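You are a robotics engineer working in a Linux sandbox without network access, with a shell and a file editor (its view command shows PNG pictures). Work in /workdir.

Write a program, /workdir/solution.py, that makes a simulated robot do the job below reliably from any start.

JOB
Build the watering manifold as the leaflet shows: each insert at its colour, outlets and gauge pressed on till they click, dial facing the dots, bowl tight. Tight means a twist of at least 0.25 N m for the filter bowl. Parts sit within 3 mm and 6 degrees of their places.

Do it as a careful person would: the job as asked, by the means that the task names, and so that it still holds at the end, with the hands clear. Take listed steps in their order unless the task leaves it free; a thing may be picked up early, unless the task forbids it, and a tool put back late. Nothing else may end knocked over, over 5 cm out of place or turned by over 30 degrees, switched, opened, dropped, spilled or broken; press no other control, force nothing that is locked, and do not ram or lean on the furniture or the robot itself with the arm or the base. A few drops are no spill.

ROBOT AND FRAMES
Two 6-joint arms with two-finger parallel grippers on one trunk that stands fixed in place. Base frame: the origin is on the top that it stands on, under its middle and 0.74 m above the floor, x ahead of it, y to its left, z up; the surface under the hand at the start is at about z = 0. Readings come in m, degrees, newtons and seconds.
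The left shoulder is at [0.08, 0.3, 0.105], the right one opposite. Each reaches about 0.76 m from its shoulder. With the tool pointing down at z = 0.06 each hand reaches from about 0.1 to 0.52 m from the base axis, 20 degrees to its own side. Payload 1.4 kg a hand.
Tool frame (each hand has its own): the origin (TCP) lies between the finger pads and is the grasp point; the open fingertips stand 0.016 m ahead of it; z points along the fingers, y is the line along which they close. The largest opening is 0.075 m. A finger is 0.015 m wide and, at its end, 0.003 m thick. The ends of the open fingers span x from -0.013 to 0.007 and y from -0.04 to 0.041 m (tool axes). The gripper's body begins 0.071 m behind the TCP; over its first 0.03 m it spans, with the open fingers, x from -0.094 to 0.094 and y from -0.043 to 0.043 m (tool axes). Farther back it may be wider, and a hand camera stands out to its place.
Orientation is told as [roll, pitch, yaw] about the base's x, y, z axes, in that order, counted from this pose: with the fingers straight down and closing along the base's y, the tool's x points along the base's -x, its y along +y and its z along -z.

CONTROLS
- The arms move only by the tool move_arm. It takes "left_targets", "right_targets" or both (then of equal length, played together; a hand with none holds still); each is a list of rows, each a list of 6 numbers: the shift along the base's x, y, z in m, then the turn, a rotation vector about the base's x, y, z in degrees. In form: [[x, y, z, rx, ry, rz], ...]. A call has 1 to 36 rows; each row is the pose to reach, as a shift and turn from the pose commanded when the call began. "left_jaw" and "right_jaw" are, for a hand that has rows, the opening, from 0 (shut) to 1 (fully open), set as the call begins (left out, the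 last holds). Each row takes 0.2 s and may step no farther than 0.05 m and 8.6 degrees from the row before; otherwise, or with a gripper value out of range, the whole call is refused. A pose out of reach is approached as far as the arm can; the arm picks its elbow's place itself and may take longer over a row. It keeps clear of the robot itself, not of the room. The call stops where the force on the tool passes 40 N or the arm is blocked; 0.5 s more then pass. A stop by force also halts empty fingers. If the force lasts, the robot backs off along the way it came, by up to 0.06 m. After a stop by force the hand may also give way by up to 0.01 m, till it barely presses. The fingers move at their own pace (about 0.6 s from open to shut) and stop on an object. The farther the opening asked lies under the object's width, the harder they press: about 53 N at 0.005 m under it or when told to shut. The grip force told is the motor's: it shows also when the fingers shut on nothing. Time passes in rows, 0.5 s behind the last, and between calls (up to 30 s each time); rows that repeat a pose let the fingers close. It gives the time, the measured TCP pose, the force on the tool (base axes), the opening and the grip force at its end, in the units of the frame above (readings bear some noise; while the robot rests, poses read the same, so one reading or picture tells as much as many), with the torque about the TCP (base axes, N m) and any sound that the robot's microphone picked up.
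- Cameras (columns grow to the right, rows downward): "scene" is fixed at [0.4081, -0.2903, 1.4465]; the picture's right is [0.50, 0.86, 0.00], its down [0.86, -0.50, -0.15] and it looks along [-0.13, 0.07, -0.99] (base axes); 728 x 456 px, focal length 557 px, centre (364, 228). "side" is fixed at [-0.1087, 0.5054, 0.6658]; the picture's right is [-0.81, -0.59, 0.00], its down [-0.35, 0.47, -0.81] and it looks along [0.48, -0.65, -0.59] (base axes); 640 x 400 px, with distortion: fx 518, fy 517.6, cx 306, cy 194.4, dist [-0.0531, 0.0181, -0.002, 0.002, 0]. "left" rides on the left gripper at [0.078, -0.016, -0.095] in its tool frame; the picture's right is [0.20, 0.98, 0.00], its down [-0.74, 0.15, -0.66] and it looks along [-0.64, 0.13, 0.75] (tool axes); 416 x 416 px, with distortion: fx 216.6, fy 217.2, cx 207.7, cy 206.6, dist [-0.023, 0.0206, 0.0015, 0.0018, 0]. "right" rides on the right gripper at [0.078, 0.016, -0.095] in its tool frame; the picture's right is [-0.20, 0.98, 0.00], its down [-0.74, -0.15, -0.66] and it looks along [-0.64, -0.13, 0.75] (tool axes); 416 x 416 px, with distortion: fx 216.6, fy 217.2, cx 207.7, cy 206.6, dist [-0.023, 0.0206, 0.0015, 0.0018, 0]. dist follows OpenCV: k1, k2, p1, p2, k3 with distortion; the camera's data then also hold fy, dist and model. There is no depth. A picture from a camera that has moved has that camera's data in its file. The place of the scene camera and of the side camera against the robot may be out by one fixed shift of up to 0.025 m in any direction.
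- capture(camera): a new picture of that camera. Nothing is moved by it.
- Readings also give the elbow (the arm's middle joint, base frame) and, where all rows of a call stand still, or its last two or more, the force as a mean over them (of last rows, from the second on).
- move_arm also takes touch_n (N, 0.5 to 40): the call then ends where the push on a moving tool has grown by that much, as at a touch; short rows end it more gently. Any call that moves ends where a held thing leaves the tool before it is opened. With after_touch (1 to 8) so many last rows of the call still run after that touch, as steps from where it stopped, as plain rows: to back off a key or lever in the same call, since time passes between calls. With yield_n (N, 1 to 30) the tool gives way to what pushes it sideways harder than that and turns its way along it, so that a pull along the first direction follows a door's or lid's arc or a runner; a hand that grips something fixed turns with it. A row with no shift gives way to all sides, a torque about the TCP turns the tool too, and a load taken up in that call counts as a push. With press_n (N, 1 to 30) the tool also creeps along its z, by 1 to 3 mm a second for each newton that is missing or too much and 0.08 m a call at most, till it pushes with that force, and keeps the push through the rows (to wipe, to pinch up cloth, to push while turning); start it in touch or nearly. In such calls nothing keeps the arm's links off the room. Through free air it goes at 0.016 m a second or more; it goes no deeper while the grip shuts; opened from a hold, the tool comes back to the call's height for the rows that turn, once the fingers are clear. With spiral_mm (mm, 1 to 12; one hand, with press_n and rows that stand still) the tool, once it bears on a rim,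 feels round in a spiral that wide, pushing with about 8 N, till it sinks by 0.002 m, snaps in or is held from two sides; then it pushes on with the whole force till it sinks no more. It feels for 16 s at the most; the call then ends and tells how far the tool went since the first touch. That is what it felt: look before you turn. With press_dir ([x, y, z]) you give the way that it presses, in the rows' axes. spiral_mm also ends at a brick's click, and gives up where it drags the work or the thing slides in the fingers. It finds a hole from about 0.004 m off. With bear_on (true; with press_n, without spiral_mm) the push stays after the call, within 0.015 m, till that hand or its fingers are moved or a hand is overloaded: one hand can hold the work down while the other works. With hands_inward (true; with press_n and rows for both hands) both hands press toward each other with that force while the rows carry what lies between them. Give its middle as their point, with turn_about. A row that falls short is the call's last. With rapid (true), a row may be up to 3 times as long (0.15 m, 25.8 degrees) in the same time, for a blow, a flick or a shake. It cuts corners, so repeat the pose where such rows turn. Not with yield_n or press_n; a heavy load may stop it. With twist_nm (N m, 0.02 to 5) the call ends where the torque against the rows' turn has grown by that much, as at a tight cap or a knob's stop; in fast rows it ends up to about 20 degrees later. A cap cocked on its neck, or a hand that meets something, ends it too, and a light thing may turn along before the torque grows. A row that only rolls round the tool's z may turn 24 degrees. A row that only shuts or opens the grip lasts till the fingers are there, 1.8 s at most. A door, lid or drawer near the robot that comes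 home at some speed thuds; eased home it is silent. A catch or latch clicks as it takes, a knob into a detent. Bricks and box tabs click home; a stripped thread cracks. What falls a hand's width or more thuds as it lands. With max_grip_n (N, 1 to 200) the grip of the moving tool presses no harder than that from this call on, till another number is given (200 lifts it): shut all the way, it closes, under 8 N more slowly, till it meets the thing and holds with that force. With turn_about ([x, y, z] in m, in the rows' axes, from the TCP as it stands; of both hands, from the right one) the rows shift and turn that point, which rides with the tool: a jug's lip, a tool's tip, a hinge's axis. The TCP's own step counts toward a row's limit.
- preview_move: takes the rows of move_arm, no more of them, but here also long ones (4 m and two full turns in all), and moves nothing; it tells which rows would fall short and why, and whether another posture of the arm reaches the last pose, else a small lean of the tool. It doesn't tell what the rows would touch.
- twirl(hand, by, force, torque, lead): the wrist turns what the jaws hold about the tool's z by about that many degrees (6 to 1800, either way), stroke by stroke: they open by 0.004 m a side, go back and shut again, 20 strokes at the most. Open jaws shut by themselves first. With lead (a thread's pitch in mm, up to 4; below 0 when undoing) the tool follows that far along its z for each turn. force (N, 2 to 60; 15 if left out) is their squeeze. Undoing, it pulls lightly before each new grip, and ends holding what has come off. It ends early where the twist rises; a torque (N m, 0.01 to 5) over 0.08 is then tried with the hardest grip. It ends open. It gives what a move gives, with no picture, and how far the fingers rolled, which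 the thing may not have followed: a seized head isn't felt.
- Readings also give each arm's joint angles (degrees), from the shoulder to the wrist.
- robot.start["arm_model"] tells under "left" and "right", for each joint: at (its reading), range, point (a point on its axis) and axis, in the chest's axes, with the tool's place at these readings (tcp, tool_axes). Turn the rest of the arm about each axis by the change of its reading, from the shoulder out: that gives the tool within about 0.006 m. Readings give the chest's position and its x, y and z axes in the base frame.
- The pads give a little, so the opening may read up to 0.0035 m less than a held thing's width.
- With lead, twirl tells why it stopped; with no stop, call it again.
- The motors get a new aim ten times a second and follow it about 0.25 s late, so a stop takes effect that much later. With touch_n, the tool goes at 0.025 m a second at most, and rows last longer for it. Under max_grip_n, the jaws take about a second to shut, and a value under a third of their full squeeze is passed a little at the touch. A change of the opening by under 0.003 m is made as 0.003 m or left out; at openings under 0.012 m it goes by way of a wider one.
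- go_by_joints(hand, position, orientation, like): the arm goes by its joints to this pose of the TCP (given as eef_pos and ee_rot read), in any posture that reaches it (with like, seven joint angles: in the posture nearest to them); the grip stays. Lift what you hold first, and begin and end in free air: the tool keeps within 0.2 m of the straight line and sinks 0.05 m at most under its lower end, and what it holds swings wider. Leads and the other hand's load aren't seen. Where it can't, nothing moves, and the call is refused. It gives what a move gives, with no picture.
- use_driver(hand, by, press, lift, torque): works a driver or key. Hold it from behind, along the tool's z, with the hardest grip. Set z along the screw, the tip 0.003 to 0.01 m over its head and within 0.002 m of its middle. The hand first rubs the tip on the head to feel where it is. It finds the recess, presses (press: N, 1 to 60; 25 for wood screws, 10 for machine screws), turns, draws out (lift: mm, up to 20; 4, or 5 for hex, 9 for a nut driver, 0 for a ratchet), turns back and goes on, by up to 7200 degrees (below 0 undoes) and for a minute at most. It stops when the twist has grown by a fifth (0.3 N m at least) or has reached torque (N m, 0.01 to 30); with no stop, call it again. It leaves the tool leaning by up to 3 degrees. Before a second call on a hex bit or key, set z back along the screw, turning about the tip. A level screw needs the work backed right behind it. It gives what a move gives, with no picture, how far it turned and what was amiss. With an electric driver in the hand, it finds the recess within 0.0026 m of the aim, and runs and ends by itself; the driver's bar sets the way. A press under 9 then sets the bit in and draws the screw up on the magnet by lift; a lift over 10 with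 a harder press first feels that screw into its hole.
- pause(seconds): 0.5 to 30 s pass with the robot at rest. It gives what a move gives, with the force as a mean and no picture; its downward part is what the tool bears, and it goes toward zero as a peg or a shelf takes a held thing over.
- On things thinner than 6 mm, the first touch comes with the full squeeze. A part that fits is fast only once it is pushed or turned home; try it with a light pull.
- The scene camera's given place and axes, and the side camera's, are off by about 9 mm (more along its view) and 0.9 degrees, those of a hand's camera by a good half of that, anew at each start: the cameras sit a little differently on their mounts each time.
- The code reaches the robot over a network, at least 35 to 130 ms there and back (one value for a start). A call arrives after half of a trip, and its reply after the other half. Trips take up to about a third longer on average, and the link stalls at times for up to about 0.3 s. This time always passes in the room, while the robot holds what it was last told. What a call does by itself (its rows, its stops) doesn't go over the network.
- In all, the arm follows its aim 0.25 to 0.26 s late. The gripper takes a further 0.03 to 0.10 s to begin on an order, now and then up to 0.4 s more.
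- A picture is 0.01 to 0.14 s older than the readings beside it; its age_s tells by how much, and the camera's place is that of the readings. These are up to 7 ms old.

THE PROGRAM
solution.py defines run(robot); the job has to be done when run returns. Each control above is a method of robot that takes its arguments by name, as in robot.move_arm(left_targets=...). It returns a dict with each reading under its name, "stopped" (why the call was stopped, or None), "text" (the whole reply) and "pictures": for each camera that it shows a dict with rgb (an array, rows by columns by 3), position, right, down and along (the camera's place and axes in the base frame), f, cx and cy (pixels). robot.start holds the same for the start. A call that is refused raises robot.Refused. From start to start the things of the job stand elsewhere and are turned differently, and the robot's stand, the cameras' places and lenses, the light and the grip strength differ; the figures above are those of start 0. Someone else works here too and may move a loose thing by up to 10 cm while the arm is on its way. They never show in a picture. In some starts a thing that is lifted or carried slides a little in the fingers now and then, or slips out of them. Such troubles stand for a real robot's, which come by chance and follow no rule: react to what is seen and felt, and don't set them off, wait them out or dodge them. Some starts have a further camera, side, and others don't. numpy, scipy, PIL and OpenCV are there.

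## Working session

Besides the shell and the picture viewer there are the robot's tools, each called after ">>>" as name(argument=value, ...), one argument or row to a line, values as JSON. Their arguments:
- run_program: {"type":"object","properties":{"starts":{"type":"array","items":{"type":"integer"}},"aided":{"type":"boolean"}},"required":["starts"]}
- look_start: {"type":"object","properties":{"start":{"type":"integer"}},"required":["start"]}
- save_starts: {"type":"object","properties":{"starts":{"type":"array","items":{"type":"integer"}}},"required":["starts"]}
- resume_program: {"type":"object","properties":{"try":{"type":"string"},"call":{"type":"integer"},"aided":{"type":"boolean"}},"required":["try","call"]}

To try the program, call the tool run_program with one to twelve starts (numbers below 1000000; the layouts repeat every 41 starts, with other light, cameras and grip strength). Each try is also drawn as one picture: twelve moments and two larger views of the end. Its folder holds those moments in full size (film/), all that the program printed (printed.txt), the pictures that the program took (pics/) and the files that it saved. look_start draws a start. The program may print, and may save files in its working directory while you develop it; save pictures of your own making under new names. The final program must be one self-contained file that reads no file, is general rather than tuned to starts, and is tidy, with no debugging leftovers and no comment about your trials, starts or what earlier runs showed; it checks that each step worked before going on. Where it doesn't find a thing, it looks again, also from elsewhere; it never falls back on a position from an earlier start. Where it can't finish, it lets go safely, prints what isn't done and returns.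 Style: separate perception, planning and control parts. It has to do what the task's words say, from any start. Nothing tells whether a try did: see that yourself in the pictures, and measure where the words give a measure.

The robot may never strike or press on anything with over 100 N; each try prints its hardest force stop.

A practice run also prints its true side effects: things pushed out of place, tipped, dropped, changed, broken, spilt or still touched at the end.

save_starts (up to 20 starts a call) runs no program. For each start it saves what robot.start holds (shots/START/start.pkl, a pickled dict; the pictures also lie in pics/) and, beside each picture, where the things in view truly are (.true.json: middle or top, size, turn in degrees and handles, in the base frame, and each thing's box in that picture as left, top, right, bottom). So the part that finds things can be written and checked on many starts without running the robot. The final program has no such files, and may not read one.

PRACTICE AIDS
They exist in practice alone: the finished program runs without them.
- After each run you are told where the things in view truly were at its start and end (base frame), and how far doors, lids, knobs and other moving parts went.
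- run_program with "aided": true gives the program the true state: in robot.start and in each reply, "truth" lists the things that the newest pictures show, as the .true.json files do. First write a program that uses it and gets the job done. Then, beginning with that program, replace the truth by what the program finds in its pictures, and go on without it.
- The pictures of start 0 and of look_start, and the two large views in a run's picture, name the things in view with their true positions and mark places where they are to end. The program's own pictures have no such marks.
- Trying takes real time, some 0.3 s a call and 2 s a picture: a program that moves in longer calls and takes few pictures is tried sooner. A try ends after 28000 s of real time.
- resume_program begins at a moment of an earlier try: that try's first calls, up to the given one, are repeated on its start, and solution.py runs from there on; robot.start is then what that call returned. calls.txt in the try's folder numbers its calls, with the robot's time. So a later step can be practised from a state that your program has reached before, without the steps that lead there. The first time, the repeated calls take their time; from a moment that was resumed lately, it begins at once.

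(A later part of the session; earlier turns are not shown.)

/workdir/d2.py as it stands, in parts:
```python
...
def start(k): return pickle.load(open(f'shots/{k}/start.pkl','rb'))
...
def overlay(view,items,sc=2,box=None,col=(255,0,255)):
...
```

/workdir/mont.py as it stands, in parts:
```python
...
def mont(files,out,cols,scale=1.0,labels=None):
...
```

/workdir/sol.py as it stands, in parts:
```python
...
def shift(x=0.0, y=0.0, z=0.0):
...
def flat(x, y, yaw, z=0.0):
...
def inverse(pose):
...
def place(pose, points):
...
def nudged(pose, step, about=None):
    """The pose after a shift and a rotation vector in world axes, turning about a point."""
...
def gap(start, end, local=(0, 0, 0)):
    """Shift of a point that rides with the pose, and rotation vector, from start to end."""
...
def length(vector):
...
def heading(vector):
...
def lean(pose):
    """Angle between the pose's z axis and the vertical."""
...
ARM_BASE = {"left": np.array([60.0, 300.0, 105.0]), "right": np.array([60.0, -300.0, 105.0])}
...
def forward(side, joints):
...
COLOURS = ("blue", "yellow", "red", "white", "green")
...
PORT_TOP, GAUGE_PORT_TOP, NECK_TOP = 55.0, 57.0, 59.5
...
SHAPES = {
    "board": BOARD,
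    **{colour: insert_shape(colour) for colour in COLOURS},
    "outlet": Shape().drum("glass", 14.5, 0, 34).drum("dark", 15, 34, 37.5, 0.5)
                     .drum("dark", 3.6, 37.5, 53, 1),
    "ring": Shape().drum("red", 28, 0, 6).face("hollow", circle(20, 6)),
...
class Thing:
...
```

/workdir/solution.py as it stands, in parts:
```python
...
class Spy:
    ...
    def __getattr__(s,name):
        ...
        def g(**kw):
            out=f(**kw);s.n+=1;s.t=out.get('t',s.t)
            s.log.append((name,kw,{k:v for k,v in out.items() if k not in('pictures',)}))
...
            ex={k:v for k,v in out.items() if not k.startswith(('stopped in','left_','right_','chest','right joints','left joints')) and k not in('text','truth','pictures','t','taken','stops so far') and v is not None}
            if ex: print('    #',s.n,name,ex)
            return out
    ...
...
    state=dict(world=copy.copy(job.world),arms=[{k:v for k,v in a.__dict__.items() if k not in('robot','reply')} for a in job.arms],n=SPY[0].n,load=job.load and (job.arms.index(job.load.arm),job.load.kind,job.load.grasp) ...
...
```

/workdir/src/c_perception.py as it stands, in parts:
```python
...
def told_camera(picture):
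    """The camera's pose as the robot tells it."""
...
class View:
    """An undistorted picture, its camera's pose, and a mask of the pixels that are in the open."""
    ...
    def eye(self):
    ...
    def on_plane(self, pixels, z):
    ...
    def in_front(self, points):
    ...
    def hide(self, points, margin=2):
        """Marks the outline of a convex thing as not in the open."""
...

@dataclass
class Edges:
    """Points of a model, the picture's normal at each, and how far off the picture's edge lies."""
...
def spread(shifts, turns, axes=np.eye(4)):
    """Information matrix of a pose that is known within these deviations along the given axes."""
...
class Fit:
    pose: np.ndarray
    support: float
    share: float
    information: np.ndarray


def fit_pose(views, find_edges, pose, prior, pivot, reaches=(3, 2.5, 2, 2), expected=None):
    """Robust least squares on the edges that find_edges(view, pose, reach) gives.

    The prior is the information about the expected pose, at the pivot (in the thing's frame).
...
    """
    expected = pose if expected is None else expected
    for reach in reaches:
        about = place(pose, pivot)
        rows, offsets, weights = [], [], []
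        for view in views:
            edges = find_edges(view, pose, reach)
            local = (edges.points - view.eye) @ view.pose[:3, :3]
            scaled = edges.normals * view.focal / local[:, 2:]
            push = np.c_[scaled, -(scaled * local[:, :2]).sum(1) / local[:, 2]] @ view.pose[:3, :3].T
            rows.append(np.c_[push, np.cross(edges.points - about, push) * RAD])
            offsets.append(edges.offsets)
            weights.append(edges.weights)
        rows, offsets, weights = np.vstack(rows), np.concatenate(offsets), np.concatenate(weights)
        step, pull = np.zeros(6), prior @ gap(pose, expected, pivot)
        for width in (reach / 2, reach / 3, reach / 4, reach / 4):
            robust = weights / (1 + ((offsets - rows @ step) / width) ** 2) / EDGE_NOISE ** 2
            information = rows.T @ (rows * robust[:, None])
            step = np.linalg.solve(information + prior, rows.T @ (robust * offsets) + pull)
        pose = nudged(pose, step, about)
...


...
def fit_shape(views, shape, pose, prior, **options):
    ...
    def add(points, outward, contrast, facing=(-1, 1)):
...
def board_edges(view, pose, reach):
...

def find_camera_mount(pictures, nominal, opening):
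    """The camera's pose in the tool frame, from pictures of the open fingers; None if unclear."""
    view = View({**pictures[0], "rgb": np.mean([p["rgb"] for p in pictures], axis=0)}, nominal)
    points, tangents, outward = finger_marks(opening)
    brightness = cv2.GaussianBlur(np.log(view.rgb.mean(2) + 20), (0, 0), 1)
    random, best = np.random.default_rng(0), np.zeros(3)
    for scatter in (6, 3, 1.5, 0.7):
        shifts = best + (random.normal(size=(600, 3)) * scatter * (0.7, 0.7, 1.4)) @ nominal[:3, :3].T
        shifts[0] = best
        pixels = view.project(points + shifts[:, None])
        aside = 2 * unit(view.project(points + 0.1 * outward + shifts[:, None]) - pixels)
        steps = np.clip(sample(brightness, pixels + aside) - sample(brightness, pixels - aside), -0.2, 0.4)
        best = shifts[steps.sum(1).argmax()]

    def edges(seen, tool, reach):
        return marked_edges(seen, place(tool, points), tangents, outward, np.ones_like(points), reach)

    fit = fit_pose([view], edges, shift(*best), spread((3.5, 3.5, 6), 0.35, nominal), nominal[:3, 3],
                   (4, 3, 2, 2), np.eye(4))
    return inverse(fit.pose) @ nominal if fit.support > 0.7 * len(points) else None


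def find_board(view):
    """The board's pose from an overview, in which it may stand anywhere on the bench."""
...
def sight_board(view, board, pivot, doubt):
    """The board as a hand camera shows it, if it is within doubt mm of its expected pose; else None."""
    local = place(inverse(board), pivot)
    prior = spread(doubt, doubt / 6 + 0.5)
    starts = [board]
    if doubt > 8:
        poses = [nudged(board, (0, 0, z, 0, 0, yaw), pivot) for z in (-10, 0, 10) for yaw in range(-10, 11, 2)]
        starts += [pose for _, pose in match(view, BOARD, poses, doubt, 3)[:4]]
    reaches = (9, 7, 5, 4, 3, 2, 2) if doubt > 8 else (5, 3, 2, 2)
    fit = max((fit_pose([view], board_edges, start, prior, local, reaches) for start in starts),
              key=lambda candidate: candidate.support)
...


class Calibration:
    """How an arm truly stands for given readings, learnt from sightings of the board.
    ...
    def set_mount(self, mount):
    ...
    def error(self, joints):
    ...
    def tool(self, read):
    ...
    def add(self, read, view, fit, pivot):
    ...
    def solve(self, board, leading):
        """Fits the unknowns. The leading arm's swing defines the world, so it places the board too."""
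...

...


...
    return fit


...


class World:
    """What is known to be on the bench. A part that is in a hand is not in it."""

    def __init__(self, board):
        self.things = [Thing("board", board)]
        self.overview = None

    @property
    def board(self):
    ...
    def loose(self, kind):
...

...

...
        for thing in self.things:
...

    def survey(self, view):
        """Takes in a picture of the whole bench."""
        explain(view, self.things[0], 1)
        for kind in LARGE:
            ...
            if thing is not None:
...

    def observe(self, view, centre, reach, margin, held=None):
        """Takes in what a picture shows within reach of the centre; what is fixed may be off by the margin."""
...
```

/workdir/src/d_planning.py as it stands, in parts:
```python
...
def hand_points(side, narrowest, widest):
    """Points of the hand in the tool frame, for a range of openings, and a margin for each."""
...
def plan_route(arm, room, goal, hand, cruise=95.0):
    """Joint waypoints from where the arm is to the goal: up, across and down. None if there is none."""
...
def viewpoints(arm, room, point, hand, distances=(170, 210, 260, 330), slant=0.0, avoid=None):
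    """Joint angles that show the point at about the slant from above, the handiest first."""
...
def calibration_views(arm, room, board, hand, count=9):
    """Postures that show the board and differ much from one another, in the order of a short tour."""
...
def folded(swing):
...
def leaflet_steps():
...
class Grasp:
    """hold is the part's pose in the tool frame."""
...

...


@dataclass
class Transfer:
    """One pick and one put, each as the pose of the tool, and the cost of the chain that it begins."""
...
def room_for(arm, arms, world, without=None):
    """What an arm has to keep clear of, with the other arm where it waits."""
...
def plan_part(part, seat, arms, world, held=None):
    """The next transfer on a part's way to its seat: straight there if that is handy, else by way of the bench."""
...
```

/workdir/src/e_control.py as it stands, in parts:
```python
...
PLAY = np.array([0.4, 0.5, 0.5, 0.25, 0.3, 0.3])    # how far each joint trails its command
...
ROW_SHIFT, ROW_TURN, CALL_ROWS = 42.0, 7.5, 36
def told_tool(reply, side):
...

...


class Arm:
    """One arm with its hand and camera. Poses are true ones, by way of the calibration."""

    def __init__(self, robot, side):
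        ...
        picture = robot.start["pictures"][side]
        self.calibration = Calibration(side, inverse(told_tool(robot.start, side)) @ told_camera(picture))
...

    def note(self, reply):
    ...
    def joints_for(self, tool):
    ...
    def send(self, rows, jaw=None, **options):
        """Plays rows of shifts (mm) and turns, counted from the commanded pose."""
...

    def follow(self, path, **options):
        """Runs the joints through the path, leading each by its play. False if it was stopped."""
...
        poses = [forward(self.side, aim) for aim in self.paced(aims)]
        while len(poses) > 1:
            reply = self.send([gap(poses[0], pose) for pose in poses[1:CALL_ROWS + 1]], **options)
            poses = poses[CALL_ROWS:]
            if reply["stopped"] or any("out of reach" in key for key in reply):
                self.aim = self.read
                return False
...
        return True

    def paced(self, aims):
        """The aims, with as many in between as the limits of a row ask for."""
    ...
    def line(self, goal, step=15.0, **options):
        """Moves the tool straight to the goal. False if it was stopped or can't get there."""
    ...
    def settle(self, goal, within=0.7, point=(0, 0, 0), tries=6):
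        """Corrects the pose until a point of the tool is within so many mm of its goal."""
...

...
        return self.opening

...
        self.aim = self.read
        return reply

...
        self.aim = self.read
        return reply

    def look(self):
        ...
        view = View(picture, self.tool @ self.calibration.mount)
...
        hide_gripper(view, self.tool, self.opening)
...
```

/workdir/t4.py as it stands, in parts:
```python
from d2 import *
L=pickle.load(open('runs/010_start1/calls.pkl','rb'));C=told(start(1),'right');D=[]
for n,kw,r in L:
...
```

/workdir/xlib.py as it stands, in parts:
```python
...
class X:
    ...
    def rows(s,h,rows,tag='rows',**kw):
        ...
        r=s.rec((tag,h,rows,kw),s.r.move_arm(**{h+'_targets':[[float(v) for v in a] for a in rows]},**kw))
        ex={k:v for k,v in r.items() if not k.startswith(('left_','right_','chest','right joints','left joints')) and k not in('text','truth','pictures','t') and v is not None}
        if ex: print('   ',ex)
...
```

```bash
cd /workdir; python3 - <<'EOF'
p='src/e_control.py';s=open(p).read()
s=s.replace('''class Arm:
    """One arm''','''class Setback(Exception):
    """A step went wrong, but may be tried again."""


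class Arm:
    """One arm''')
s=s.replace('''        self.calibration = Calibration(side, inverse(told_tool(robot.start, side)) @ told_camera(picture))
''','''        self.calibration = Calibration(side, inverse(told_tool(robot.start, side)) @ told_camera(picture))
        mount = find_camera_mount([picture], self.calibration.mount, self.opening)
        if mount is not None:
            self.calibration.set_mount(mount)
        self.waiting = self.joints
        self.reluctance = 0.0       # added to the cost of each transfer that this arm makes
''')
i=s.index('    def follow(');j=s.index('    def paced(')
s=s[:i]+'''    def follow(self, path, **options):
        """Runs the joints through the path, leading each by its play. False if it was stopped."""
        trend = np.tanh(np.diff([self.joints, *path], axis=0) / 0.15)
        aims = [self.aim, *(path + PLAY * trend)]
        poses = [forward(self.side, aim) for aim in self.paced(aims)]
        while len(poses) > 1:
            reply = self.send([gap(poses[0], pose) for pose in poses[1:CALL_ROWS + 1]], **options)
            poses = poses[CALL_ROWS:]
            if reply["stopped"] or any("out of reach" in key for key in reply):
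                self.aim = self.read
                return False
        self.aim = aims[-1] + 0.3 * np.abs(trend[-1]) * (self.joints - path[-1])
        self.aim = np.clip(self.aim, self.read - PLAY - 0.45, self.read + PLAY + 0.45)
        return True

'''+s[j:]
s=s.replace('''    def grip(self, opening, **options):
        self.send([np.zeros(6)] * 2, opening, **options)
        return self.opening
''','''    def grip(self, opening, force=200):
        self.send([np.zeros(6)], opening, max_grip_n=force)
        return self.opening

    def press(self, force, spiral=None):
        """Pushes straight down, after feeling for the hole if a spiral is given."""
        options = {"spiral_mm": spiral} if spiral else {}
        reply = self.send([np.zeros(6)] * (2 if spiral else 8), press_n=force, press_dir=[0, 0, -1], **options)
        self.aim = self.read
        return reply

    def twist(self, angle, pitch, torque):
        reply = self.note(self.robot.twirl(hand=self.side, by=angle, force=25, torque=torque, lead=pitch))
        self.aim = self.read
        return reply
''')
open(p,'w').write(s)

p='src/c_perception.py';s=open(p).read()
s=s.replace('''    support: float
    information: np.ndarray
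''','''    support: float
    share: float
    information: np.ndarray
''')
s=s.replace('''    return Fit(pose, float(((np.abs(offsets - rows @ step) < 0.8) & (weights > 0.1)).sum()), information)''','''    support = float(((np.abs(offsets - rows @ step) < 0.8) & (weights > 0.1)).sum())
    return Fit(pose, support, support / max(len(offsets), 1), information)''')
s=s.replace("    The support is the number of edge points that lie on the model at the end.","    The support is the number of edge points that lie on the model at the end; share is their share.")
s=s.replace('''    shown = (board_edges(view, fit.pose, 2).weights >= 0).sum()
    return fit if fit.support > max(60, 0.6 * shown) else None''','''    return fit if fit.support > 60 and fit.share > 0.55 else None''')
s=s.replace('''class World:''','''def refine(view, thing):
    """Fits a part that was found in a close picture; it may lean on something instead of lying flat."""
    shape = thing.shape
    resting = fit_shape([view], shape, thing.pose, spread((6, 6, 1), (0.5, 0.5, 8)), reaches=(4, 3, 2, 2))
    return resting


def refit(view, shape, pose, prior, starts):
    """The best of the fits that begin at the pose or, if that one is poor, at these steps from it."""
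    fit = fit_shape([view], shape, pose, prior, reaches=(5, 3, 2, 2))
    if fit.share < 0.7:
        others = [fit_shape([view], shape, nudged(pose, step, place(pose, shape.middle)), prior, reaches=(5, 3, 2, 2))
                  for step in starts]
        other = max(others, key=lambda candidate: candidate.support)
        fit = other if other.support > 1.2 * fit.support else fit
    return fit


def sight_load(view, kind, tool, hold):
    """Where a part is between the fingers, in which it may have slid or tipped."""
    steps = itertools.product((-5, 0, 5), (-4, 0, 4, 8), (-14, 0, 14))
    starts = [np.r_[tool[:3, :3] @ (x, 0, z), tool[:3, 1] * tip] for x, z, tip in steps]
    return refit(view, SHAPES[kind], tool @ hold, spread((2, 0.4, 2), (1, 4, 1), tool), starts)


class World:''')
open(p,'w').write(s)
EOF
cat > src/f_job.py <<'EOF'


# ======================================================================================
# The job
# ======================================================================================

GRIP_FORCE = {"ring": 3, "screen": 10, "bowl": 25}
PUSH_FORCE = {**dict.fromkeys(COLOURS, 22), "outlet": 30, "gauge": 30}
THREAD_PITCH, BOWL_TORQUE = 3.0, 0.5


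@dataclass
class Load:
    """A part in a hand."""
    arm: Arm
    kind: str
    grasp: Grasp

    @property
    def part(self):
        return Thing(self.kind, self.arm.tool @ self.grasp.hold)


class Job:
    def __init__(self, robot):
        self.robot = robot
        self.arms = [Arm(robot, "right"), Arm(robot, "left")]
        self.arms[1].reluctance = 2.5
        self.world = self.load = None

    # ----- Getting about. -----

    def room(self, arm, without=None):
        return room_for(arm, self.arms, self.world, without)

    def hand(self, arm):
        """Points of the hand and of what it holds, with wide margins while the arm isn't calibrated."""
        opening = round(arm.opening)
        points, margins = hand_points(arm.side, opening, opening)
        if self.load is not None and self.load.arm is arm:
            held = place(self.load.grasp.hold, SHAPES[self.load.kind].points[::4])
            points, margins = np.vstack([points, held]), np.r_[margins, np.ones(len(held))]
        return points, margins + (30 if len(arm.calibration.sightings) < 4 else 0)

    def travel(self, arm, goal):
        """Takes the arm to a posture, once the other one is out of the way."""
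        for other in self.arms:
            if other is not arm and length(other.joints - other.waiting) > 5:
                self.park(other)
        path = plan_route(arm, self.room(arm), goal, self.hand(arm))
        if path is None:
            raise Setback("there is no free way")
        self.go(arm.follow([path[0], *path[:-1], *path[-2:]]), arm)

    def go(self, arrived, arm):
        if not arrived:
            raise Setback(f"the {arm.side} arm was stopped: {arm.reply['stopped']}")

    def park(self, arm, swings=None):
        for swing in swings or ((-55, -20, 20) if arm.side == "right" else (20, 0, -20)):
            path = plan_route(arm, self.room(arm), folded(swing), self.hand(arm))
            if path is not None:
                self.go(arm.follow(path), arm)
                arm.waiting = arm.joints
                return
        raise Setback(f"the {arm.side} arm can't be drawn back")

    # ----- Seeing. -----

    def hide_robot(self, view, arms):
        hide_robot(view, {arm.side: arm.joints + arm.calibration.error(arm.joints) for arm in arms}, 20)

    def survey(self):
        """Takes in the scene camera's picture, with the board as its landmark."""
        picture = self.robot.capture(camera="scene")["pictures"]["scene"]
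        view = View(picture, told_camera(picture))
        seen = find_board(view).pose
        if self.world is None:
            self.world = World(flat(*seen[:2, 3], heading(seen[:, 0])))
        view.pose = self.world.board @ inverse(seen) @ view.pose
        self.hide_robot(view, self.arms)
        view.picture = picture  #DBG
        self.world.survey(view)
        shot(view, self.world.things, "survey")  #DBG

    def calibrate(self, arm):
        """Learns how the arm truly stands, from several views of the board."""
        calibration, leading = arm.calibration, arm is self.arms[0]
        for _ in range(3):
            for posture in calibration_views(arm, self.room(arm), self.world.board, self.hand(arm)):
                self.travel(arm, posture)
                view, board = arm.look(), self.world.board
                pivot = view.on_plane([view.centre - (0, 60)], 30)[0]
                doubt = np.interp(len(calibration.sightings), (0, 1, 4), (70, 25, 10))
                fit = sight_board(view, board, pivot, doubt)
                trace("calibrate", posture.round(), fit and (fit.support, fit.share, gap(board, fit.pose, place(inverse(board), pivot))))  #DBG
                if fit is not None:
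                    calibration.add(arm.joints, view, fit, place(inverse(board), pivot))
                    self.world.move(calibration.solve(board, leading) @ inverse(board))
            if len(calibration.sightings) >= 6:
                return
        raise Setback(f"the {arm.side} hand's camera doesn't find the board")

    def look_at(self, arm, point, **options):
        """A close picture of the point."""
        if not arm.calibration.sightings:
            self.calibrate(arm)
        for posture in itertools.islice(viewpoints(arm, self.room(arm), point, self.hand(arm), **options), 1):
            self.travel(arm, posture)
            view = arm.look()
            self.hide_robot(view, [other for other in self.arms if other is not arm])
            return view
        raise Setback("there is no place to look from")

    def choose(self, seat):
        """The loose part for the seat that is easiest to bring there, and the arm for it."""
        for swings in (None, (35, 0)):
            if not self.world.loose(seat.kind):
                self.park(self.arms[0], swings)
                self.park(self.arms[1])
                self.survey()
        options = []
        for part in self.world.loose(seat.kind):
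            transfer = plan_part(part, seat, self.arms, self.world)
            nearest = min(self.arms, key=lambda arm: length(part.middle - ARM_BASE[arm.side]))
            options.append((transfer.cost, part, transfer.arm) if transfer else (np.inf, part, nearest))
        if not options:
            raise Setback("it isn't seen anywhere")
        return min(options, key=lambda option: option[0])[1:]

    def inspect(self, arm, part):
        """Looks at a part and its neighbours from near by."""
        view = self.look_at(arm, part.middle)
        clean = view.open.copy()
        self.world.observe(view, part.middle, 190, 5)
        near = [thing for thing in self.world.loose(part.kind)
                if length(thing.middle - part.middle) < 120 and thing.grain < 1.8]
        shot(view, self.world.things, "inspect_" + part.kind)  #DBG
        if not near:
            self.world.forget(part)
            raise Setback("it isn't where it was seen")
        part = min(near, key=lambda thing: length(thing.middle - part.middle))
        view.open = clean
        fit = refine(view, part)
        trace("inspect", part.kind, part.middle, "lean", lean(part.pose).round(), "sunk", part.sunk, fit.support, fit.share, gap(part.pose, fit.pose, part.shape.middle))  #DBG
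        part.pose = fit.pose
        return part

    def check_load(self):
        """Measures how the part sits in the hand; gives the picture."""
        load = self.load
        arm, view = load.arm, load.arm.look()
        if abs(arm.opening - load.grasp.width) > 0.25 * load.grasp.width + 2:
            raise Setback("it isn't in the hand")
        open_mask, view.open = view.open, np.ones_like(view.open)
        fit = sight_load(view, load.kind, arm.tool, load.grasp.hold)
        trace("load", gap(load.grasp.hold, inverse(arm.tool) @ fit.pose, SHAPES[load.kind].middle), fit.support, fit.share, arm.opening)  #DBG
        shot(view, [Thing(load.kind, fit.pose)], "load")  #DBG
        if fit.share > 0.35:
            load.grasp.hold = inverse(arm.tool) @ fit.pose
        view.open = open_mask
        view.hide(load.part.points, 3)
        return view

    # ----- Handling. -----

    def pick(self, part, transfer):
        arm, grasp = transfer.arm, transfer.grasp
        if not arm.calibration.sightings:
            self.calibrate(arm)
        arm.grip(grasp.opening + 10)
        self.travel(arm, arm.joints_for(shift(z=25) @ transfer.pick))
        view = arm.look()
        starts = [np.r_[x, y, 0, 0, 0, 0] for x in (-5, 0, 5) for y in (-5, 0, 5)]
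        fit = refit(view, part.shape, part.pose, spread((3, 3, 1.5), (0.7, 0.7, 4)), starts)
        trace("pregrasp", gap(part.pose, fit.pose, part.shape.middle), fit.support, fit.share)  #DBG
        shot(view, [Thing(part.kind, fit.pose, part.sunk)], "pregrasp")  #DBG
        if fit.share < 0.35 or fit.support < 20:
            raise Setback("it isn't where it was seen")
        goal = fit.pose @ inverse(part.pose) @ transfer.pick
        self.go(arm.line(shift(z=16) @ goal, jaw=grasp.opening), arm)
        arm.settle(shift(z=16) @ goal, 1.2, (0, 0, 10), 3)
        self.go(arm.line(goal, 8), arm)
        arm.settle(goal, 1.0, (0, 0, 10), 3)
        miss = gap(goal, arm.tool) * 1
        hold = between_fingers(inverse(arm.tool) @ goal @ grasp.hold, grasp.hold)
        arm.grip(0, GRIP_FORCE.get(part.kind, 200))
        trace("gripped", arm.opening, miss, arm.force)  #DBG
        self.world.forget(part)
        self.load = Load(arm, part.kind, Grasp(hold, grasp.width, grasp.opening))
        self.go(arm.line(shift(z=25) @ arm.tool), arm)
        self.check_load()

    def release(self, rise=25.0):
        """Opens the hand and lifts it off the part, which is given back."""
        arm, part = self.load.arm, self.load.part
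        arm.grip(self.load.grasp.opening)
        self.load = None
        self.world.things.append(part)
        self.go(arm.line(shift(z=rise) @ arm.tool), arm)
        return part

    def set_down(self, pose):
        """Lowers the part to the pose and lets go."""
        arm, hold = self.load.arm, self.load.grasp.hold
        point = place(hold, SHAPES[self.load.kind].middle)
        self.go(arm.line(shift(z=6) @ pose @ inverse(hold)), arm)
        arm.settle(shift(z=6) @ pose @ inverse(hold), 1.2, point, 2)
        self.go(arm.line(shift(z=-1.5) @ pose @ inverse(hold), 3), arm)
        trace("set down", gap(pose, self.load.part.pose), arm.force)  #DBG
        self.release().pose = pose

    def align(self, seat, spin, height):
        """Brings the part's foot to a height over its seat, by eye. Gives the board as the hand sees it."""
        arm, board = self.load.arm, self.world.board
        for above, tries in ((height + 5, 0), (height, 5), (height, 3)):
            view = self.check_load()
            for thing in self.world.things:
                if thing.mounted:
                    view.hide(thing.points, 2)
            fit = sight_board(view, board, place(board, (seat.x, 0, 50)), 5)
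            trace("sight", fit and (fit.support, fit.share, gap(board, fit.pose, (seat.x, 0, 50))))  #DBG
            board = fit.pose if fit else board
            hold = self.load.grasp.hold
            goal = board @ flat(seat.x, 0, spin, above) @ inverse(hold)
            if length(gap(arm.tool, goal)[:3]) > 3:
                self.go(arm.line(goal), arm)
            arm.settle(goal, 0.7, hold[:3, 3], tries)
        trace("aligned", place(inverse(board), self.load.part.pose[:3, 3]) - (seat.x, 0, 0))  #DBG
        return board

    def mount(self, seat, spin):
        arm = self.load.arm
        board = self.align(seat, spin, seat.clear + 3)
        where = lambda: place(inverse(board), self.load.part.pose[:3, 3]) - (seat.x, 0, 0)  #DBG
        if seat.kind in PUSH_FORCE:
            if seat.kind == "outlet":
                self.go(arm.line(board @ flat(seat.x, 0, spin, PORT_TOP + 2) @ inverse(self.load.grasp.hold), 4), arm)
                trace("lowered", where(), arm.force)  #DBG
            arm.press(PUSH_FORCE[seat.kind], 4)
        else:
            self.go(arm.line(board @ flat(seat.x, 0, spin, seat.home) @ inverse(self.load.grasp.hold), 4), arm)
        trace("pressed", where(), arm.force, arm.reply["t"])  #DBG
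        self.check_load()
        trace("pressed", where())  #DBG
        part = self.release()
        return self.verify(arm, seat, part)

    def verify(self, arm, seat, part):
        """Measures where a part sits on the board."""
        view = self.look_at(arm, place(seat.pose(self.world.board), part.shape.middle), slant=45)
        fit = sight_board(view, self.world.board, part.middle, 5)
        board = fit.pose if fit else self.world.board
        part.sunk = seat.kind in (*COLOURS, "gauge", "screen")
        starts = [np.r_[0, 0, z, 0, 0, 0] for z in (-4, 4, 8, 12)]
        fit = refit(view, part.shape, seat.pose(board), spread((0.7, 0.7, 6), (2, 2, 10)), starts)
        miss = gap(seat.pose(np.eye(4)), inverse(board) @ fit.pose)
        trace("verify", seat.name, miss, fit.support, fit.share)  #DBG
        shot(view, [Thing(part.kind, fit.pose, part.sunk)], "verify")  #DBG
        part.pose, part.mounted = self.world.board @ inverse(board) @ fit.pose, True
        return True

    def deliver(self, seat):
        """Takes the part in the hand one transfer further. True once it is in its seat."""
        load = self.load
        transfer = plan_part(load.part, seat, self.arms, self.world, (load.arm, load.grasp))
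        if transfer is None:
            raise Setback("there is no place for it")
        trace("deliver", transfer.cost, transfer.chain)  #DBG
        pose = transfer.put @ load.grasp.hold
        self.travel(load.arm, load.arm.joints_for(shift(z=transfer.station.rise) @ transfer.put))
        if transfer.station.seat is None:
            self.check_load()
            self.set_down(pose)
            return False
        return self.mount(seat, heading((inverse(self.world.board) @ pose)[:, 0]))

    def fetch(self, seat):
        part, arm = self.choose(seat)
        part = self.inspect(arm, part)
        transfer = plan_part(part, seat, self.arms, self.world)
        if transfer is None:
            raise Setback("the hand can't get at it")
        trace("fetch", transfer.cost, transfer.chain, transfer.grasp.hold[:3, 3], transfer.grasp.opening)  #DBG
        self.pick(part, transfer)

    def fill(self, seat):
        for _ in range(6):
            try:
                if self.load is None:
                    self.fetch(seat)
                if self.deliver(seat):
                    return True
            except Setback as setback:
                trace("SETBACK", setback)  #DBG
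                if self.load is not None and self.load.arm.opening < 0.5 * self.load.grasp.width:
                    self.load = None
        return False

    def prepare(self):
        self.survey()
        self.park(self.arms[1])
        self.calibrate(self.arms[0])
        self.park(self.arms[0])
        self.survey()


def run(robot):
    job = Job(robot)
    job.prepare()
    for seat in leaflet_steps():
        trace("=====", seat.name)  #DBG
        job.fill(seat)
EOF
python3 - <<'EOF'
p='/workdir/src/c_perception.py';s=open(p).read()
s=s.replace('''    def survey(self, view):''','''    def forget(self, thing):
        self.things = [other for other in self.things if other is not thing]

    def move(self, pose):
        for thing in self.things:
            thing.pose = pose @ thing.pose

    def survey(self, view):''')
open(p,'w').write(s)
p='/workdir/src/d_planning.py';s=open(p).read()
s=s.replace('''@dataclass
class Transfer:''','''def between_fingers(hold, meant):
    """Where closing fingers put a part that lay a little off the hold that was meant."""
    middle = place(inverse(meant), (0, 0, 10))
    return nudged(meant, gap(meant, hold, middle) * (1, 0, 1, 0, 1, 0), (0, 0, 10))


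@dataclass
class Transfer:''')
open(p,'w').write(s)
EOF
cat > x0.py <<'EOF'
import sys,pickle,os,time,sol,copy
np.set_printoptions(precision=1,suppress=True,linewidth=190)
class Spy:
    def __init__(s,r): s.r=r;s.start=r.start;s.Refused=r.Refused;s.log=[];s.n=0;s.t=0;s.truth=r.start.get('truth')
    def __getattr__(s,name):
        f=getattr(s.r,name)
        def g(**kw):
            out=f(**kw);s.n+=1;s.t=out.get('t',s.t)
            s.log.append((name,kw,{k:v for k,v in out.items() if k not in('pictures',)}))
            if out.get('truth'): s.truth=out['truth']
            ex={k:v for k,v in out.items() if not k.startswith(('stopped in','left_','right_','chest','right joints','left joints')) and k not in('text','truth','pictures','t','taken','stops so far') and v is not None}
            if ex: print('    #',s.n,name,ex)
            return out
        return g
PIC=[0];SPY=[None]
def tidy(a):
    if isinstance(a,(tuple,list)): return '('+' '.join(map(tidy,a))+')'
    return '%.3g'%a if isinstance(a,float) else str(a)
def trace(*a): print('%d/%.0fs'%(SPY[0].n,SPY[0].t),*map(tidy,a))
def shot(v,things,tag):
    PIC[0]+=1;name='p%03d_%s'%(PIC[0],tag)
    cv2.imwrite(name+'.jpg',overlay(v,[(t.shape,t.pose) for t in things if v.in_front(t.points).all()],1.5 if v.size[0]<500 else 1.3))
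    pickle.dump((v.picture,v.pose,things,SPY[0].truth,SPY[0].n),open(name+'.pkl','wb'))
sol.trace=trace;sol.shot=shot
def save(job,tag):
    state=dict(world=copy.copy(job.world),arms=[{k:v for k,v in a.__dict__.items() if k not in('robot','reply')} for a in job.arms],n=SPY[0].n,load=job.load and (job.arms.index(job.load.arm),job.load.kind,job.load.grasp))
    pickle.dump(state,open('state_%s.pkl'%tag,'wb'));print('saved',tag,SPY[0].n)
def restore(robot,path):
    S=pickle.load(open('/workdir/runs/'+path,'rb'));job=Job.__new__(Job);job.robot=robot;job.world=S['world'];job.arms=[]
    for d in S['arms']: a=Arm.__new__(Arm);a.__dict__.update(d);a.robot=robot;a.reply={};job.arms.append(a)
    job.load=S['load'] and Load(job.arms[S['load'][0]],*S['load'][1:]);SPY[0].n=S['n'];return job
def run(robot):
    sys.stdout=open('out.txt','w',1);robot=SPY[0]=Spy(robot)
    try: main(robot)
    except Exception:
        import traceback;print(traceback.format_exc())
    print('END',robot.n,robot.t,time.process_time());pickle.dump(robot.log,open('calls.pkl','wb'))
EOF
cat > x3.py <<'EOF'
def main(robot):
    job=Job(robot);job.prepare();save(job,'prep')
    print([(t.kind,t.middle.round().tolist()) for t in job.world.things])
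    for i,seat in enumerate(leaflet_steps()):
        if i in(0,2,5,7,10,11,12,13):
            trace('=====',seat.name);ok=job.fill(seat);save(job,str(i))
            if not ok: break
EOF
sed -i 's/^        view.picture = picture$/        view.picture = picture  #DBG/' src/e_control.py
python3 build.py x0.py x3.py; python3 -c "import solution"
```

```text
(no output)
```

>>> run_program(
  starts=[1],
  aided=true,
)

```text
start 1: the program ran to its end; ended at 337 s after 189 calls; force stops 0; side effects: none; picture: runs/012_start1/film.png
truly, at the start (base frame, m): blue flow insert middle [0.513, -0.472, 0.014], turned 49.0 degrees; yellow flow insert middle [0.496, -0.32, 0.014], turned -135.0 degrees; red flow insert middle [0.397, -0.519, 0.014], turned -115.0 degrees; white flow insert middle [0.492, -0.372, 0.014], turned 48.0 degrees; green flow insert middle [0.539, -0.399, 0.014], turned 149.0 degrees; filter screen middle [0.44, 0.058, 0.035], turned 151.0 degrees; seal ring middle [0.241, -0.057, 0.011], turned -85.0 degrees; barbed outlet middle [0.318, -0.57, 0.015], turned -53.0 degrees; barbed outlet middle [0.304, -0.639, 0.015], turned 57.0 degrees; barbed outlet middle [0.368, -0.584, 0.027], turned -93.0 degrees; barbed outlet middle [0.483, -0.651, 0.015], turned -102.0 degrees; barbed outlet middle [0.508, -0.546, 0.027], turned -123.0 degrees; filter bowl middle [0.474, 0.002, 0.025], turned 81.0 degrees; pressure gauge middle [0.491, -0.108, 0.01], turned 5.0 degrees; tool case middle [0.47, 0.22, 0.058], turned 179.0 degrees; insert strip middle [0.44, -0.44, 0.009], turned -90.0 degrees
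truly, at the end (base frame, m): blue flow insert middle [0.342, -0.275, 0.058], turned 70.0 degrees; yellow flow insert middle [0.496, -0.32, 0.014], turned -135.0 degrees; red flow insert middle [0.291, -0.347, 0.021], turned 39.0 degrees; white flow insert middle [0.492, -0.372, 0.014], turned 48.0 degrees; green flow insert middle [0.539, -0.399, 0.014], turned 149.0 degrees; filter screen middle [0.44, 0.058, 0.035], turned 151.0 degrees; seal ring middle [0.24, -0.06, 0.011], turned -87.0 degrees; barbed outlet middle [0.318, -0.57, 0.015], turned -53.0 degrees; barbed outlet middle [0.304, -0.639, 0.015], turned 57.0 degrees; barbed outlet middle [0.342, -0.275, 0.07], turned -57.0 degrees; barbed outlet middle [0.483, -0.651, 0.015], turned -102.0 degrees; barbed outlet middle [0.342, -0.375, 0.07], turned -120.0 degrees; filter bowl middle [0.474, 0.002, 0.025], turned 81.0 degrees; pressure gauge middle [0.491, -0.108, 0.01], turned 5.0 degrees; ring rest middle [0.241, -0.059, 0.006], turned -85.0 degrees; insert strip middle [0.44, -0.44, 0.009], turned -90.0 degrees
```

```bash
cd /workdir; cut -c1-330 runs/012_start1/out.txt; ls runs/012_start1/*.jpg | xargs -n1 basename | tr '\n' ' '
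```

```text
4/8s calibrate [ -3. -12. 106.  71.  -0.  -1.] (322 0.97 [ -3.4 -21.5   6.   -1.3  -2.8   2.2])
6/12s calibrate [43.  1. 92. 80. 18.  1.] (202 0.985 [ 2.8  3.5 -2.3  0.   1.  -0.1])
8/17s calibrate [ 71.  -9. 121.  67.  42. -61.] (196 0.99 [-0.9  1.1 -1.3  0.8  0.1  0.3])
10/21s calibrate [  17.    4.   92.   81.  -11. -102.] (140 0.909 [-2.3  0.5 -0.4 -0.3  0.3  0.2])
12/25s calibrate [-48. -23. 118.  66. -25. -94.] (253 0.9 [-0.1 -1.6  1.7 -0.6 -0.6  0. ])
14/31s calibrate [-62. -14. 110.  79. -32.  50.] (282 0.996 [ 1.2 -0.6  0.  -0.2  0.7  0.1])
16/35s calibrate [-17.  -7. 117.  72. -42.  52.] (186 0.916 [-1.   0.6 -0.4 -0.1  0.7  0.1])
18/39s calibrate [-29.   2.  91.  83.  -0.  84.] (208 0.9 [ 0.8 -0.5  0.3 -0.2 -0.   0.1])
20/42s calibrate [ 37. -28. 122.  71.  30.  99.] (258 0.832 [ 0.3  0.3 -0.5  0.2  0.2 -0.1])
saved prep 22
[('board', [320.0, -298.0, 30.0]), ('leaflet', [662.0, -299.0, 130.0]), ('case', [459.0, 219.0, 57.0]), ('hose', [448.0, -813.0, 31.0]), ('strip', [426.0, -442.0, 9.0]), ('holder', [432.0, -168.0, 11.0]), ('bowl', [459.0, 3.0, 25.0]), ('gauge', [479.0, -107.0, 10.0]), ('ring', [226.0, -56.0, 11.0]), ('outlet', [469.0, -649.0, 15
22/46s ===== blue insert
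24/54s inspect blue [ 500.5 -471.5   14. ] lean 0 sunk False 35 0.854 [ 0.1 -0.  -0.1 -0.  -0.  -0. ]
24/54s fetch 2.65 ((r -12 0)) [ 6.  0. 36.] 30
27/61s pregrasp [-0.8  1.8 -2.1 -0.3 -0.1  0.2] 56 0.982
35/68s gripped 15.5 [-0.3 -0.6 -1.2 -0.2 -0.4  0. ] [ 2.8 -1.   0.9]
37/69s load [-2.5  0.2 -0.9  0.4 -0.5 -0. ] 48 0.75 15.5
37/69s deliver 2.65 ((r -12 0))
39/73s load [ 0.1 -0.  -0.2 -0.  -0.4  0. ] 49 0.766 15.5
39/73s sight (234 0.947 [ 0.   0.   0.1 -0.1  0.3 -0. ])
41/74s load [ 0.2  0.  -0.2  0.1  1.2 -0. ] 50 0.781 15.5
41/74s sight (223 0.918 [-0.4  0.1 -0.1  0.1  0.2 -0. ])
44/75s load [-0.1  0.1 -0.  -0.1 -0.5  0. ] 45 0.703 15.5
44/75s sight (215 0.939 [ 0.1 -0.2  0.2 -0.1  0.1  0.1])
44/75s aligned [ 0.3 -0.2 58.1]
    # 45 move_arm {'stopped': 'stopped in row 2 (right hand): it sank and bears again, or is held from two sides; the commanded pose is now the measured one', 'the right tool went since the first touch': [0.0001, -0.0001, -0.008]}
45/82s pressed [-0.   1.9 42.1] [ 0.1 -0.3  1.4] 82.4
46/82s load [-0.1 -0.1  0.2 -0.1 -0.1  0. ] 35 0.547 15.5
46/82s pressed [ 0.   2.1 42. ]
50/86s verify blue insert [-0.1  0.6 -0.2  0.1  0.3  3.3] 46 0.958
saved 0 50
50/86s ===== red insert
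52/91s inspect red [ 383.7 -518.1   14. ] lean 0 sunk False 38 0.927 [ 0.1  0.  -0.2 -0.1  0.1  1.3]
52/91s fetch 2.68 ((r 0 0)) [ 1.   0.  36.5] 30
55/98s pregrasp [ 1.6  0.8  0.1 -0.1 -0.   0.4] 47 0.922
63/106s gripped 15.5 [-0.5  0.1 -1.2 -0.  -0.  -0.1] [-0.4 -0.8  0.9]
65/106s load [ 0.2  0.2  0.9  0.4 -0.6 -0. ] 45 0.776 15.5
65/106s deliver 2.24 ((r 1 0))
67/109s load [ 0.4  0.  -0.3  0.2  0.2 -0. ] 43 0.717 15.5
67/109s sight (250 0.988 [ 0.  -0.2  0.2 -0.1  0.6  0. ])
68/109s load [ 0.1 -0.  -0.1  0.2 -0.2 -0. ] 43 0.729 15.5
68/109s sight (245 0.965 [-0.2  0.1  0.1 -0.   0.1 -0. ])
72/112s load [ 0.1  0.  -0.1  0.3  0.2  0. ] 46 0.78 15.5
72/112s sight (242 0.976 [ 0.2 -0.2  0.   0.   0.1  0. ])
74/114s aligned [-0.4 -0.5 58.5]
    # 75 move_arm {'the right tool went since the first touch': [-0.0003, 0.0002, -0.0001]}
75/131s pressed [ 0.2  4.1 52.7] [-1.9  0.   8.9] 131
76/131s load [ 0.   0.  -0.1  0.  -0.7  0. ] 45 0.763 15.5
76/131s pressed [ 0.2  4.2 52.8]
80/136s verify red insert [ 0.1 -0.   1.9 -0.  -0.1  0.3] 7 0.146
saved 2 80
80/136s ===== outlet at the blue dot
82/140s inspect outlet [ 356.1 -585.4   26.5] lean 0 sunk False 84 0.816 [ 0.   1.1 -1.  -0.1  0.5 -3.3]
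82/140s fetch 2.64 ((r 0 0)) [-1.  0. 40.] 43
85/145s pregrasp [-0.4 -0.2 -1.5 -0.4  0.6  0. ] 90 0.804
90/150s gripped 28.3 [0.4 0.1 0.2 0.2 0.1 0.2] [ 0.5 -0.7  1.9]
92/151s load [-0.3  0.2 -1.  -0.4  0.   0. ] 94 0.729 28.3
92/151s deliver 2.49 ((r 0 0))
94/154s load [-0.2 -0.2  0.2  0.5 -0.3 -0. ] 85 0.659 28.3
94/154s sight (259 0.949 [ 0.5 -0.2  0.2 -0.   0.6 -0.1])
95/154s load [-0.   0.   0.1 -0.1 -0.  -0. ] 87 0.674 28.3
95/154s sight (261 0.96 [-0.3 -0.   0.1  0.  -0.   0. ])
98/156s load [ 0.1 -0.  -0.1  0.2  0.  -0. ] 86 0.667 28.3
98/156s sight (257 0.966 [-0.6  0.2 -0.1  0.   0.1  0.1])
98/156s aligned [ 0.4  0.4 73.8]
99/158s lowered [ 0.6 -1.3 55.3] [2.  0.5 2.2]
    # 100 move_arm {'the right tool went since the first touch': [-0.0003, 0.0003, -0.0001]}
100/177s pressed [ 1.   1.2 38. ] [-0.1  0.2 10.9] 177
101/177s load [-0.  -0.   0.1 -0.2  0.1 -0.1] 86 0.667 28.3
101/177s pressed [ 1.   1.2 38. ]
105/181s verify outlet at the blue dot [-0.2  1.1 -1.2  0.4 -0.1  2.3] 100 0.847
saved 5 105
105/181s ===== outlet at the red dot
107/188s inspect outlet [ 497.  -546.2   26.5] lean 0 sunk False 69 0.704 [-1.3  1.1 -1.9  0.1  0.2  1. ]
107/188s fetch 2.88 ((r -12 0)) [ 5.2  0.  39.3] 43
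110/194s pregrasp [ 8.  -5.3  3.  -1.   0.4  1.4] 101 0.835
110/194s SETBACK the right arm was stopped: None
112/198s inspect outlet [ 510.3 -554.9   26.5] lean 0 sunk False 70 0.636 [-2.6  2.1  3.1 -0.8  0.2  3.5]
112/198s fetch 3.21 ((r -24 0)) [11.2  0.  37.4] 43
115/202s pregrasp [-11.7   5.8  -1.1   0.1   0.    0.6] 20 0.139
115/202s SETBACK it isn't where it was seen
117/211s inspect outlet [ 497.6 -544.    26.5] lean 0 sunk False 72 0.75 [-0.6 -0.1 -1.9 -0.   0.1  1.1]
117/211s fetch 2.9 ((r -12 0)) [ 5.2  0.  39.3] 43
120/217s pregrasp [ 1.6 -4.5 -0.5 -0.7  0.9  0.4] 100 0.833
129/225s gripped 28.4 [ 0.5 -0.   3.8 -0.2 -0.2 -0.2] [ 0.1 -0.7  2.1]
129/225s SETBACK the right arm was stopped: None
129/225s deliver 2.55 ((r -12 0))
131/229s load [-1.6  0.1 -3.8 -0.6 -0.5  0.1] 92 0.648 28.4
131/229s sight (216 0.947 [-0.3 -0.4  0.  -0.1  0.7 -0.1])
132/229s load [ 0.1  0.  -0.2 -0.1 -0.1  0. ] 92 0.648 28.4
132/229s sight (216 0.935 [ 0.5 -0.1  0.6 -0.  -0.1  0. ])
139/234s load [-0.   0.   0.  -0.  -0.1  0. ] 92 0.648 28.4
139/234s sight (218 0.944 [-0.2  0.4 -0.5  0.   0.1  0.2])
139/234s aligned [-0.3 -0.2 74. ]
140/236s lowered [-0.5 -0.6 56.9] [0.  0.4 1.1]
    # 141 move_arm {'the right tool went since the first touch': [-0.0001, 0.0004, -0.0001]}
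141/254s pressed [ 1.6  1.4 38.6] [-1.1  0.  10.8] 254
142/254s load [ 0.2 -0.  -0.3  0.5  0.  -0. ] 96 0.676 28.4
142/254s pressed [ 1.8  1.1 38.9]
146/259s verify outlet at the red dot [ 0.2  0.5 -0.2  0.7 -0.7  7.6] 97 0.829
saved 7 146
146/259s ===== seal ring
148/263s inspect ring [226.8 -55.7   3. ] lean 0 sunk False 104 0.502 [-1.   0.1  5.8 -0.1 -0.3  0.9]
148/263s fetch 3.56 ((r 0 0)) [ 3.  0. 20.] 69
151/268s pregrasp [ 1.2  0.6  2.3  0.2 -0.1  1.2] 154 0.737
157/275s gripped 50.8 [ 0.2 -0.6 -1.7  0.1  0.2  0.2] [-0.8  0.5  1.2]
    # 158 move_arm {'stopped': 'stopped in row 2 (right hand): the held thing left the tool; the commanded pose is now the measured one'}
158/276s SETBACK the right arm was stopped: stopped in row 2 (right hand): the held thing left the tool; the commanded pose is now the measured one
158/276s deliver 3.13 ((r 0 0))
160/280s SETBACK it isn't in the hand
165/293s inspect ring [226.2 -56.6   3. ] lean 0 sunk False 116 0.555 [-0.8 -0.1  4.7 -0.1 -0.1  0.6]
165/293s fetch 3.69 ((r 0 0)) [ 3.  0. 20.] 69
168/300s pregrasp [ 2.6 -0.5  3.   0.3 -0.6 -0.7] 191 0.918
172/305s gripped 53.3 [-0.8 -0.3 -0.   0.   0.1  0.1] [-1.2 -1.5  0.2]
    # 173 move_arm {'stopped': 'stopped in row 2 (right hand): the held thing left the tool; the commanded pose is now the measured one'}
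173/306s SETBACK the right arm was stopped: stopped in row 2 (right hand): the held thing left the tool; the commanded pose is now the measured one
173/306s deliver 2.87 ((r 0 0))
175/308s SETBACK it isn't in the hand
180/321s inspect ring [228.8 -59.    3. ] lean 0 sunk False 120 0.574 [-1.4  1.2  4.9 -0.1 -0.2 -0.9]
180/321s fetch 3.64 ((r 0 0)) [ 3.  0. 20.] 69
183/326s pregrasp [ 0.8  0.9  3.3  0.  -0.4  0.2] 152 0.731
186/330s gripped 55.4 [-0.5 -0.2  0.5  0.   0.1 -0.1] [ 0.6 -0.2  2.4]
    # 187 move_arm {'stopped': 'stopped in row 2 (right hand): the held thing left the tool; the commanded pose is now the measured one'}
187/332s SETBACK the right arm was stopped: stopped in row 2 (right hand): the held thing left the tool; the commanded pose is now the measured one
187/332s deliver 2.82 ((r 0 0))
189/337s SETBACK it isn't in the hand
saved 10 189
END 189 336.9 42.195261576
p001_survey.jpg p002_survey.jpg p003_inspect_blue.jpg p004_pregrasp.jpg p005_load.jpg p006_load.jpg p007_load.jpg p008_load.jpg p009_load.jpg p010_verify.jpg p011_inspect_red.jpg p012_pregrasp.jpg p013_load.jpg p014_load.jpg p015_load.jpg p016_load.jpg p017_load.jpg p018_verify.jpg p019_inspect_outlet.jpg p020_pregrasp.jpg p021_load.jpg p022_load.jpg p023_load.jpg p024_load.jpg p025_load.jpg p026_verify.jpg p027_inspect_outlet.jpg p028_pregrasp.jpg p029_inspect_outlet.jpg p030_pregrasp.jpg p031_inspect_outlet.jpg p032_pregrasp.jpg p033_load.jpg p034_load.jpg p035_load.jpg p036_load.jpg p037_verify.jpg p038_inspect_ring.jpg p039_pregrasp.jpg p040_survey.jpg p041_inspect_ring.jpg p042_pregrasp.jpg p043_survey.jpg p044_inspect_ring.jpg p045_pregrasp.jpg 
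```

```bash
cd /workdir; cat > m.py <<'EOF'
import sys,glob
from mont import mont
run=glob.glob('runs/%03d_start%s'%(int(sys.argv[1].split(':')[0]),(sys.argv[1].split(':')+['*'])[1]))[0]
fs=[glob.glob(run+'/p%03d_*.jpg'%int(k))[0] for k in sys.argv[2:]]
cols=min(len(fs),4 if len(fs)>6 else 3 if len(fs)!=4 else 2)
mont(fs,'v/a.png',cols,0.62 if cols==4 else 0.8,[f.split('/')[-1][:-4] for f in fs])
EOF
python3 m.py 12 16 17 18 25 26 27 28 39
```

```text
(no output)
```

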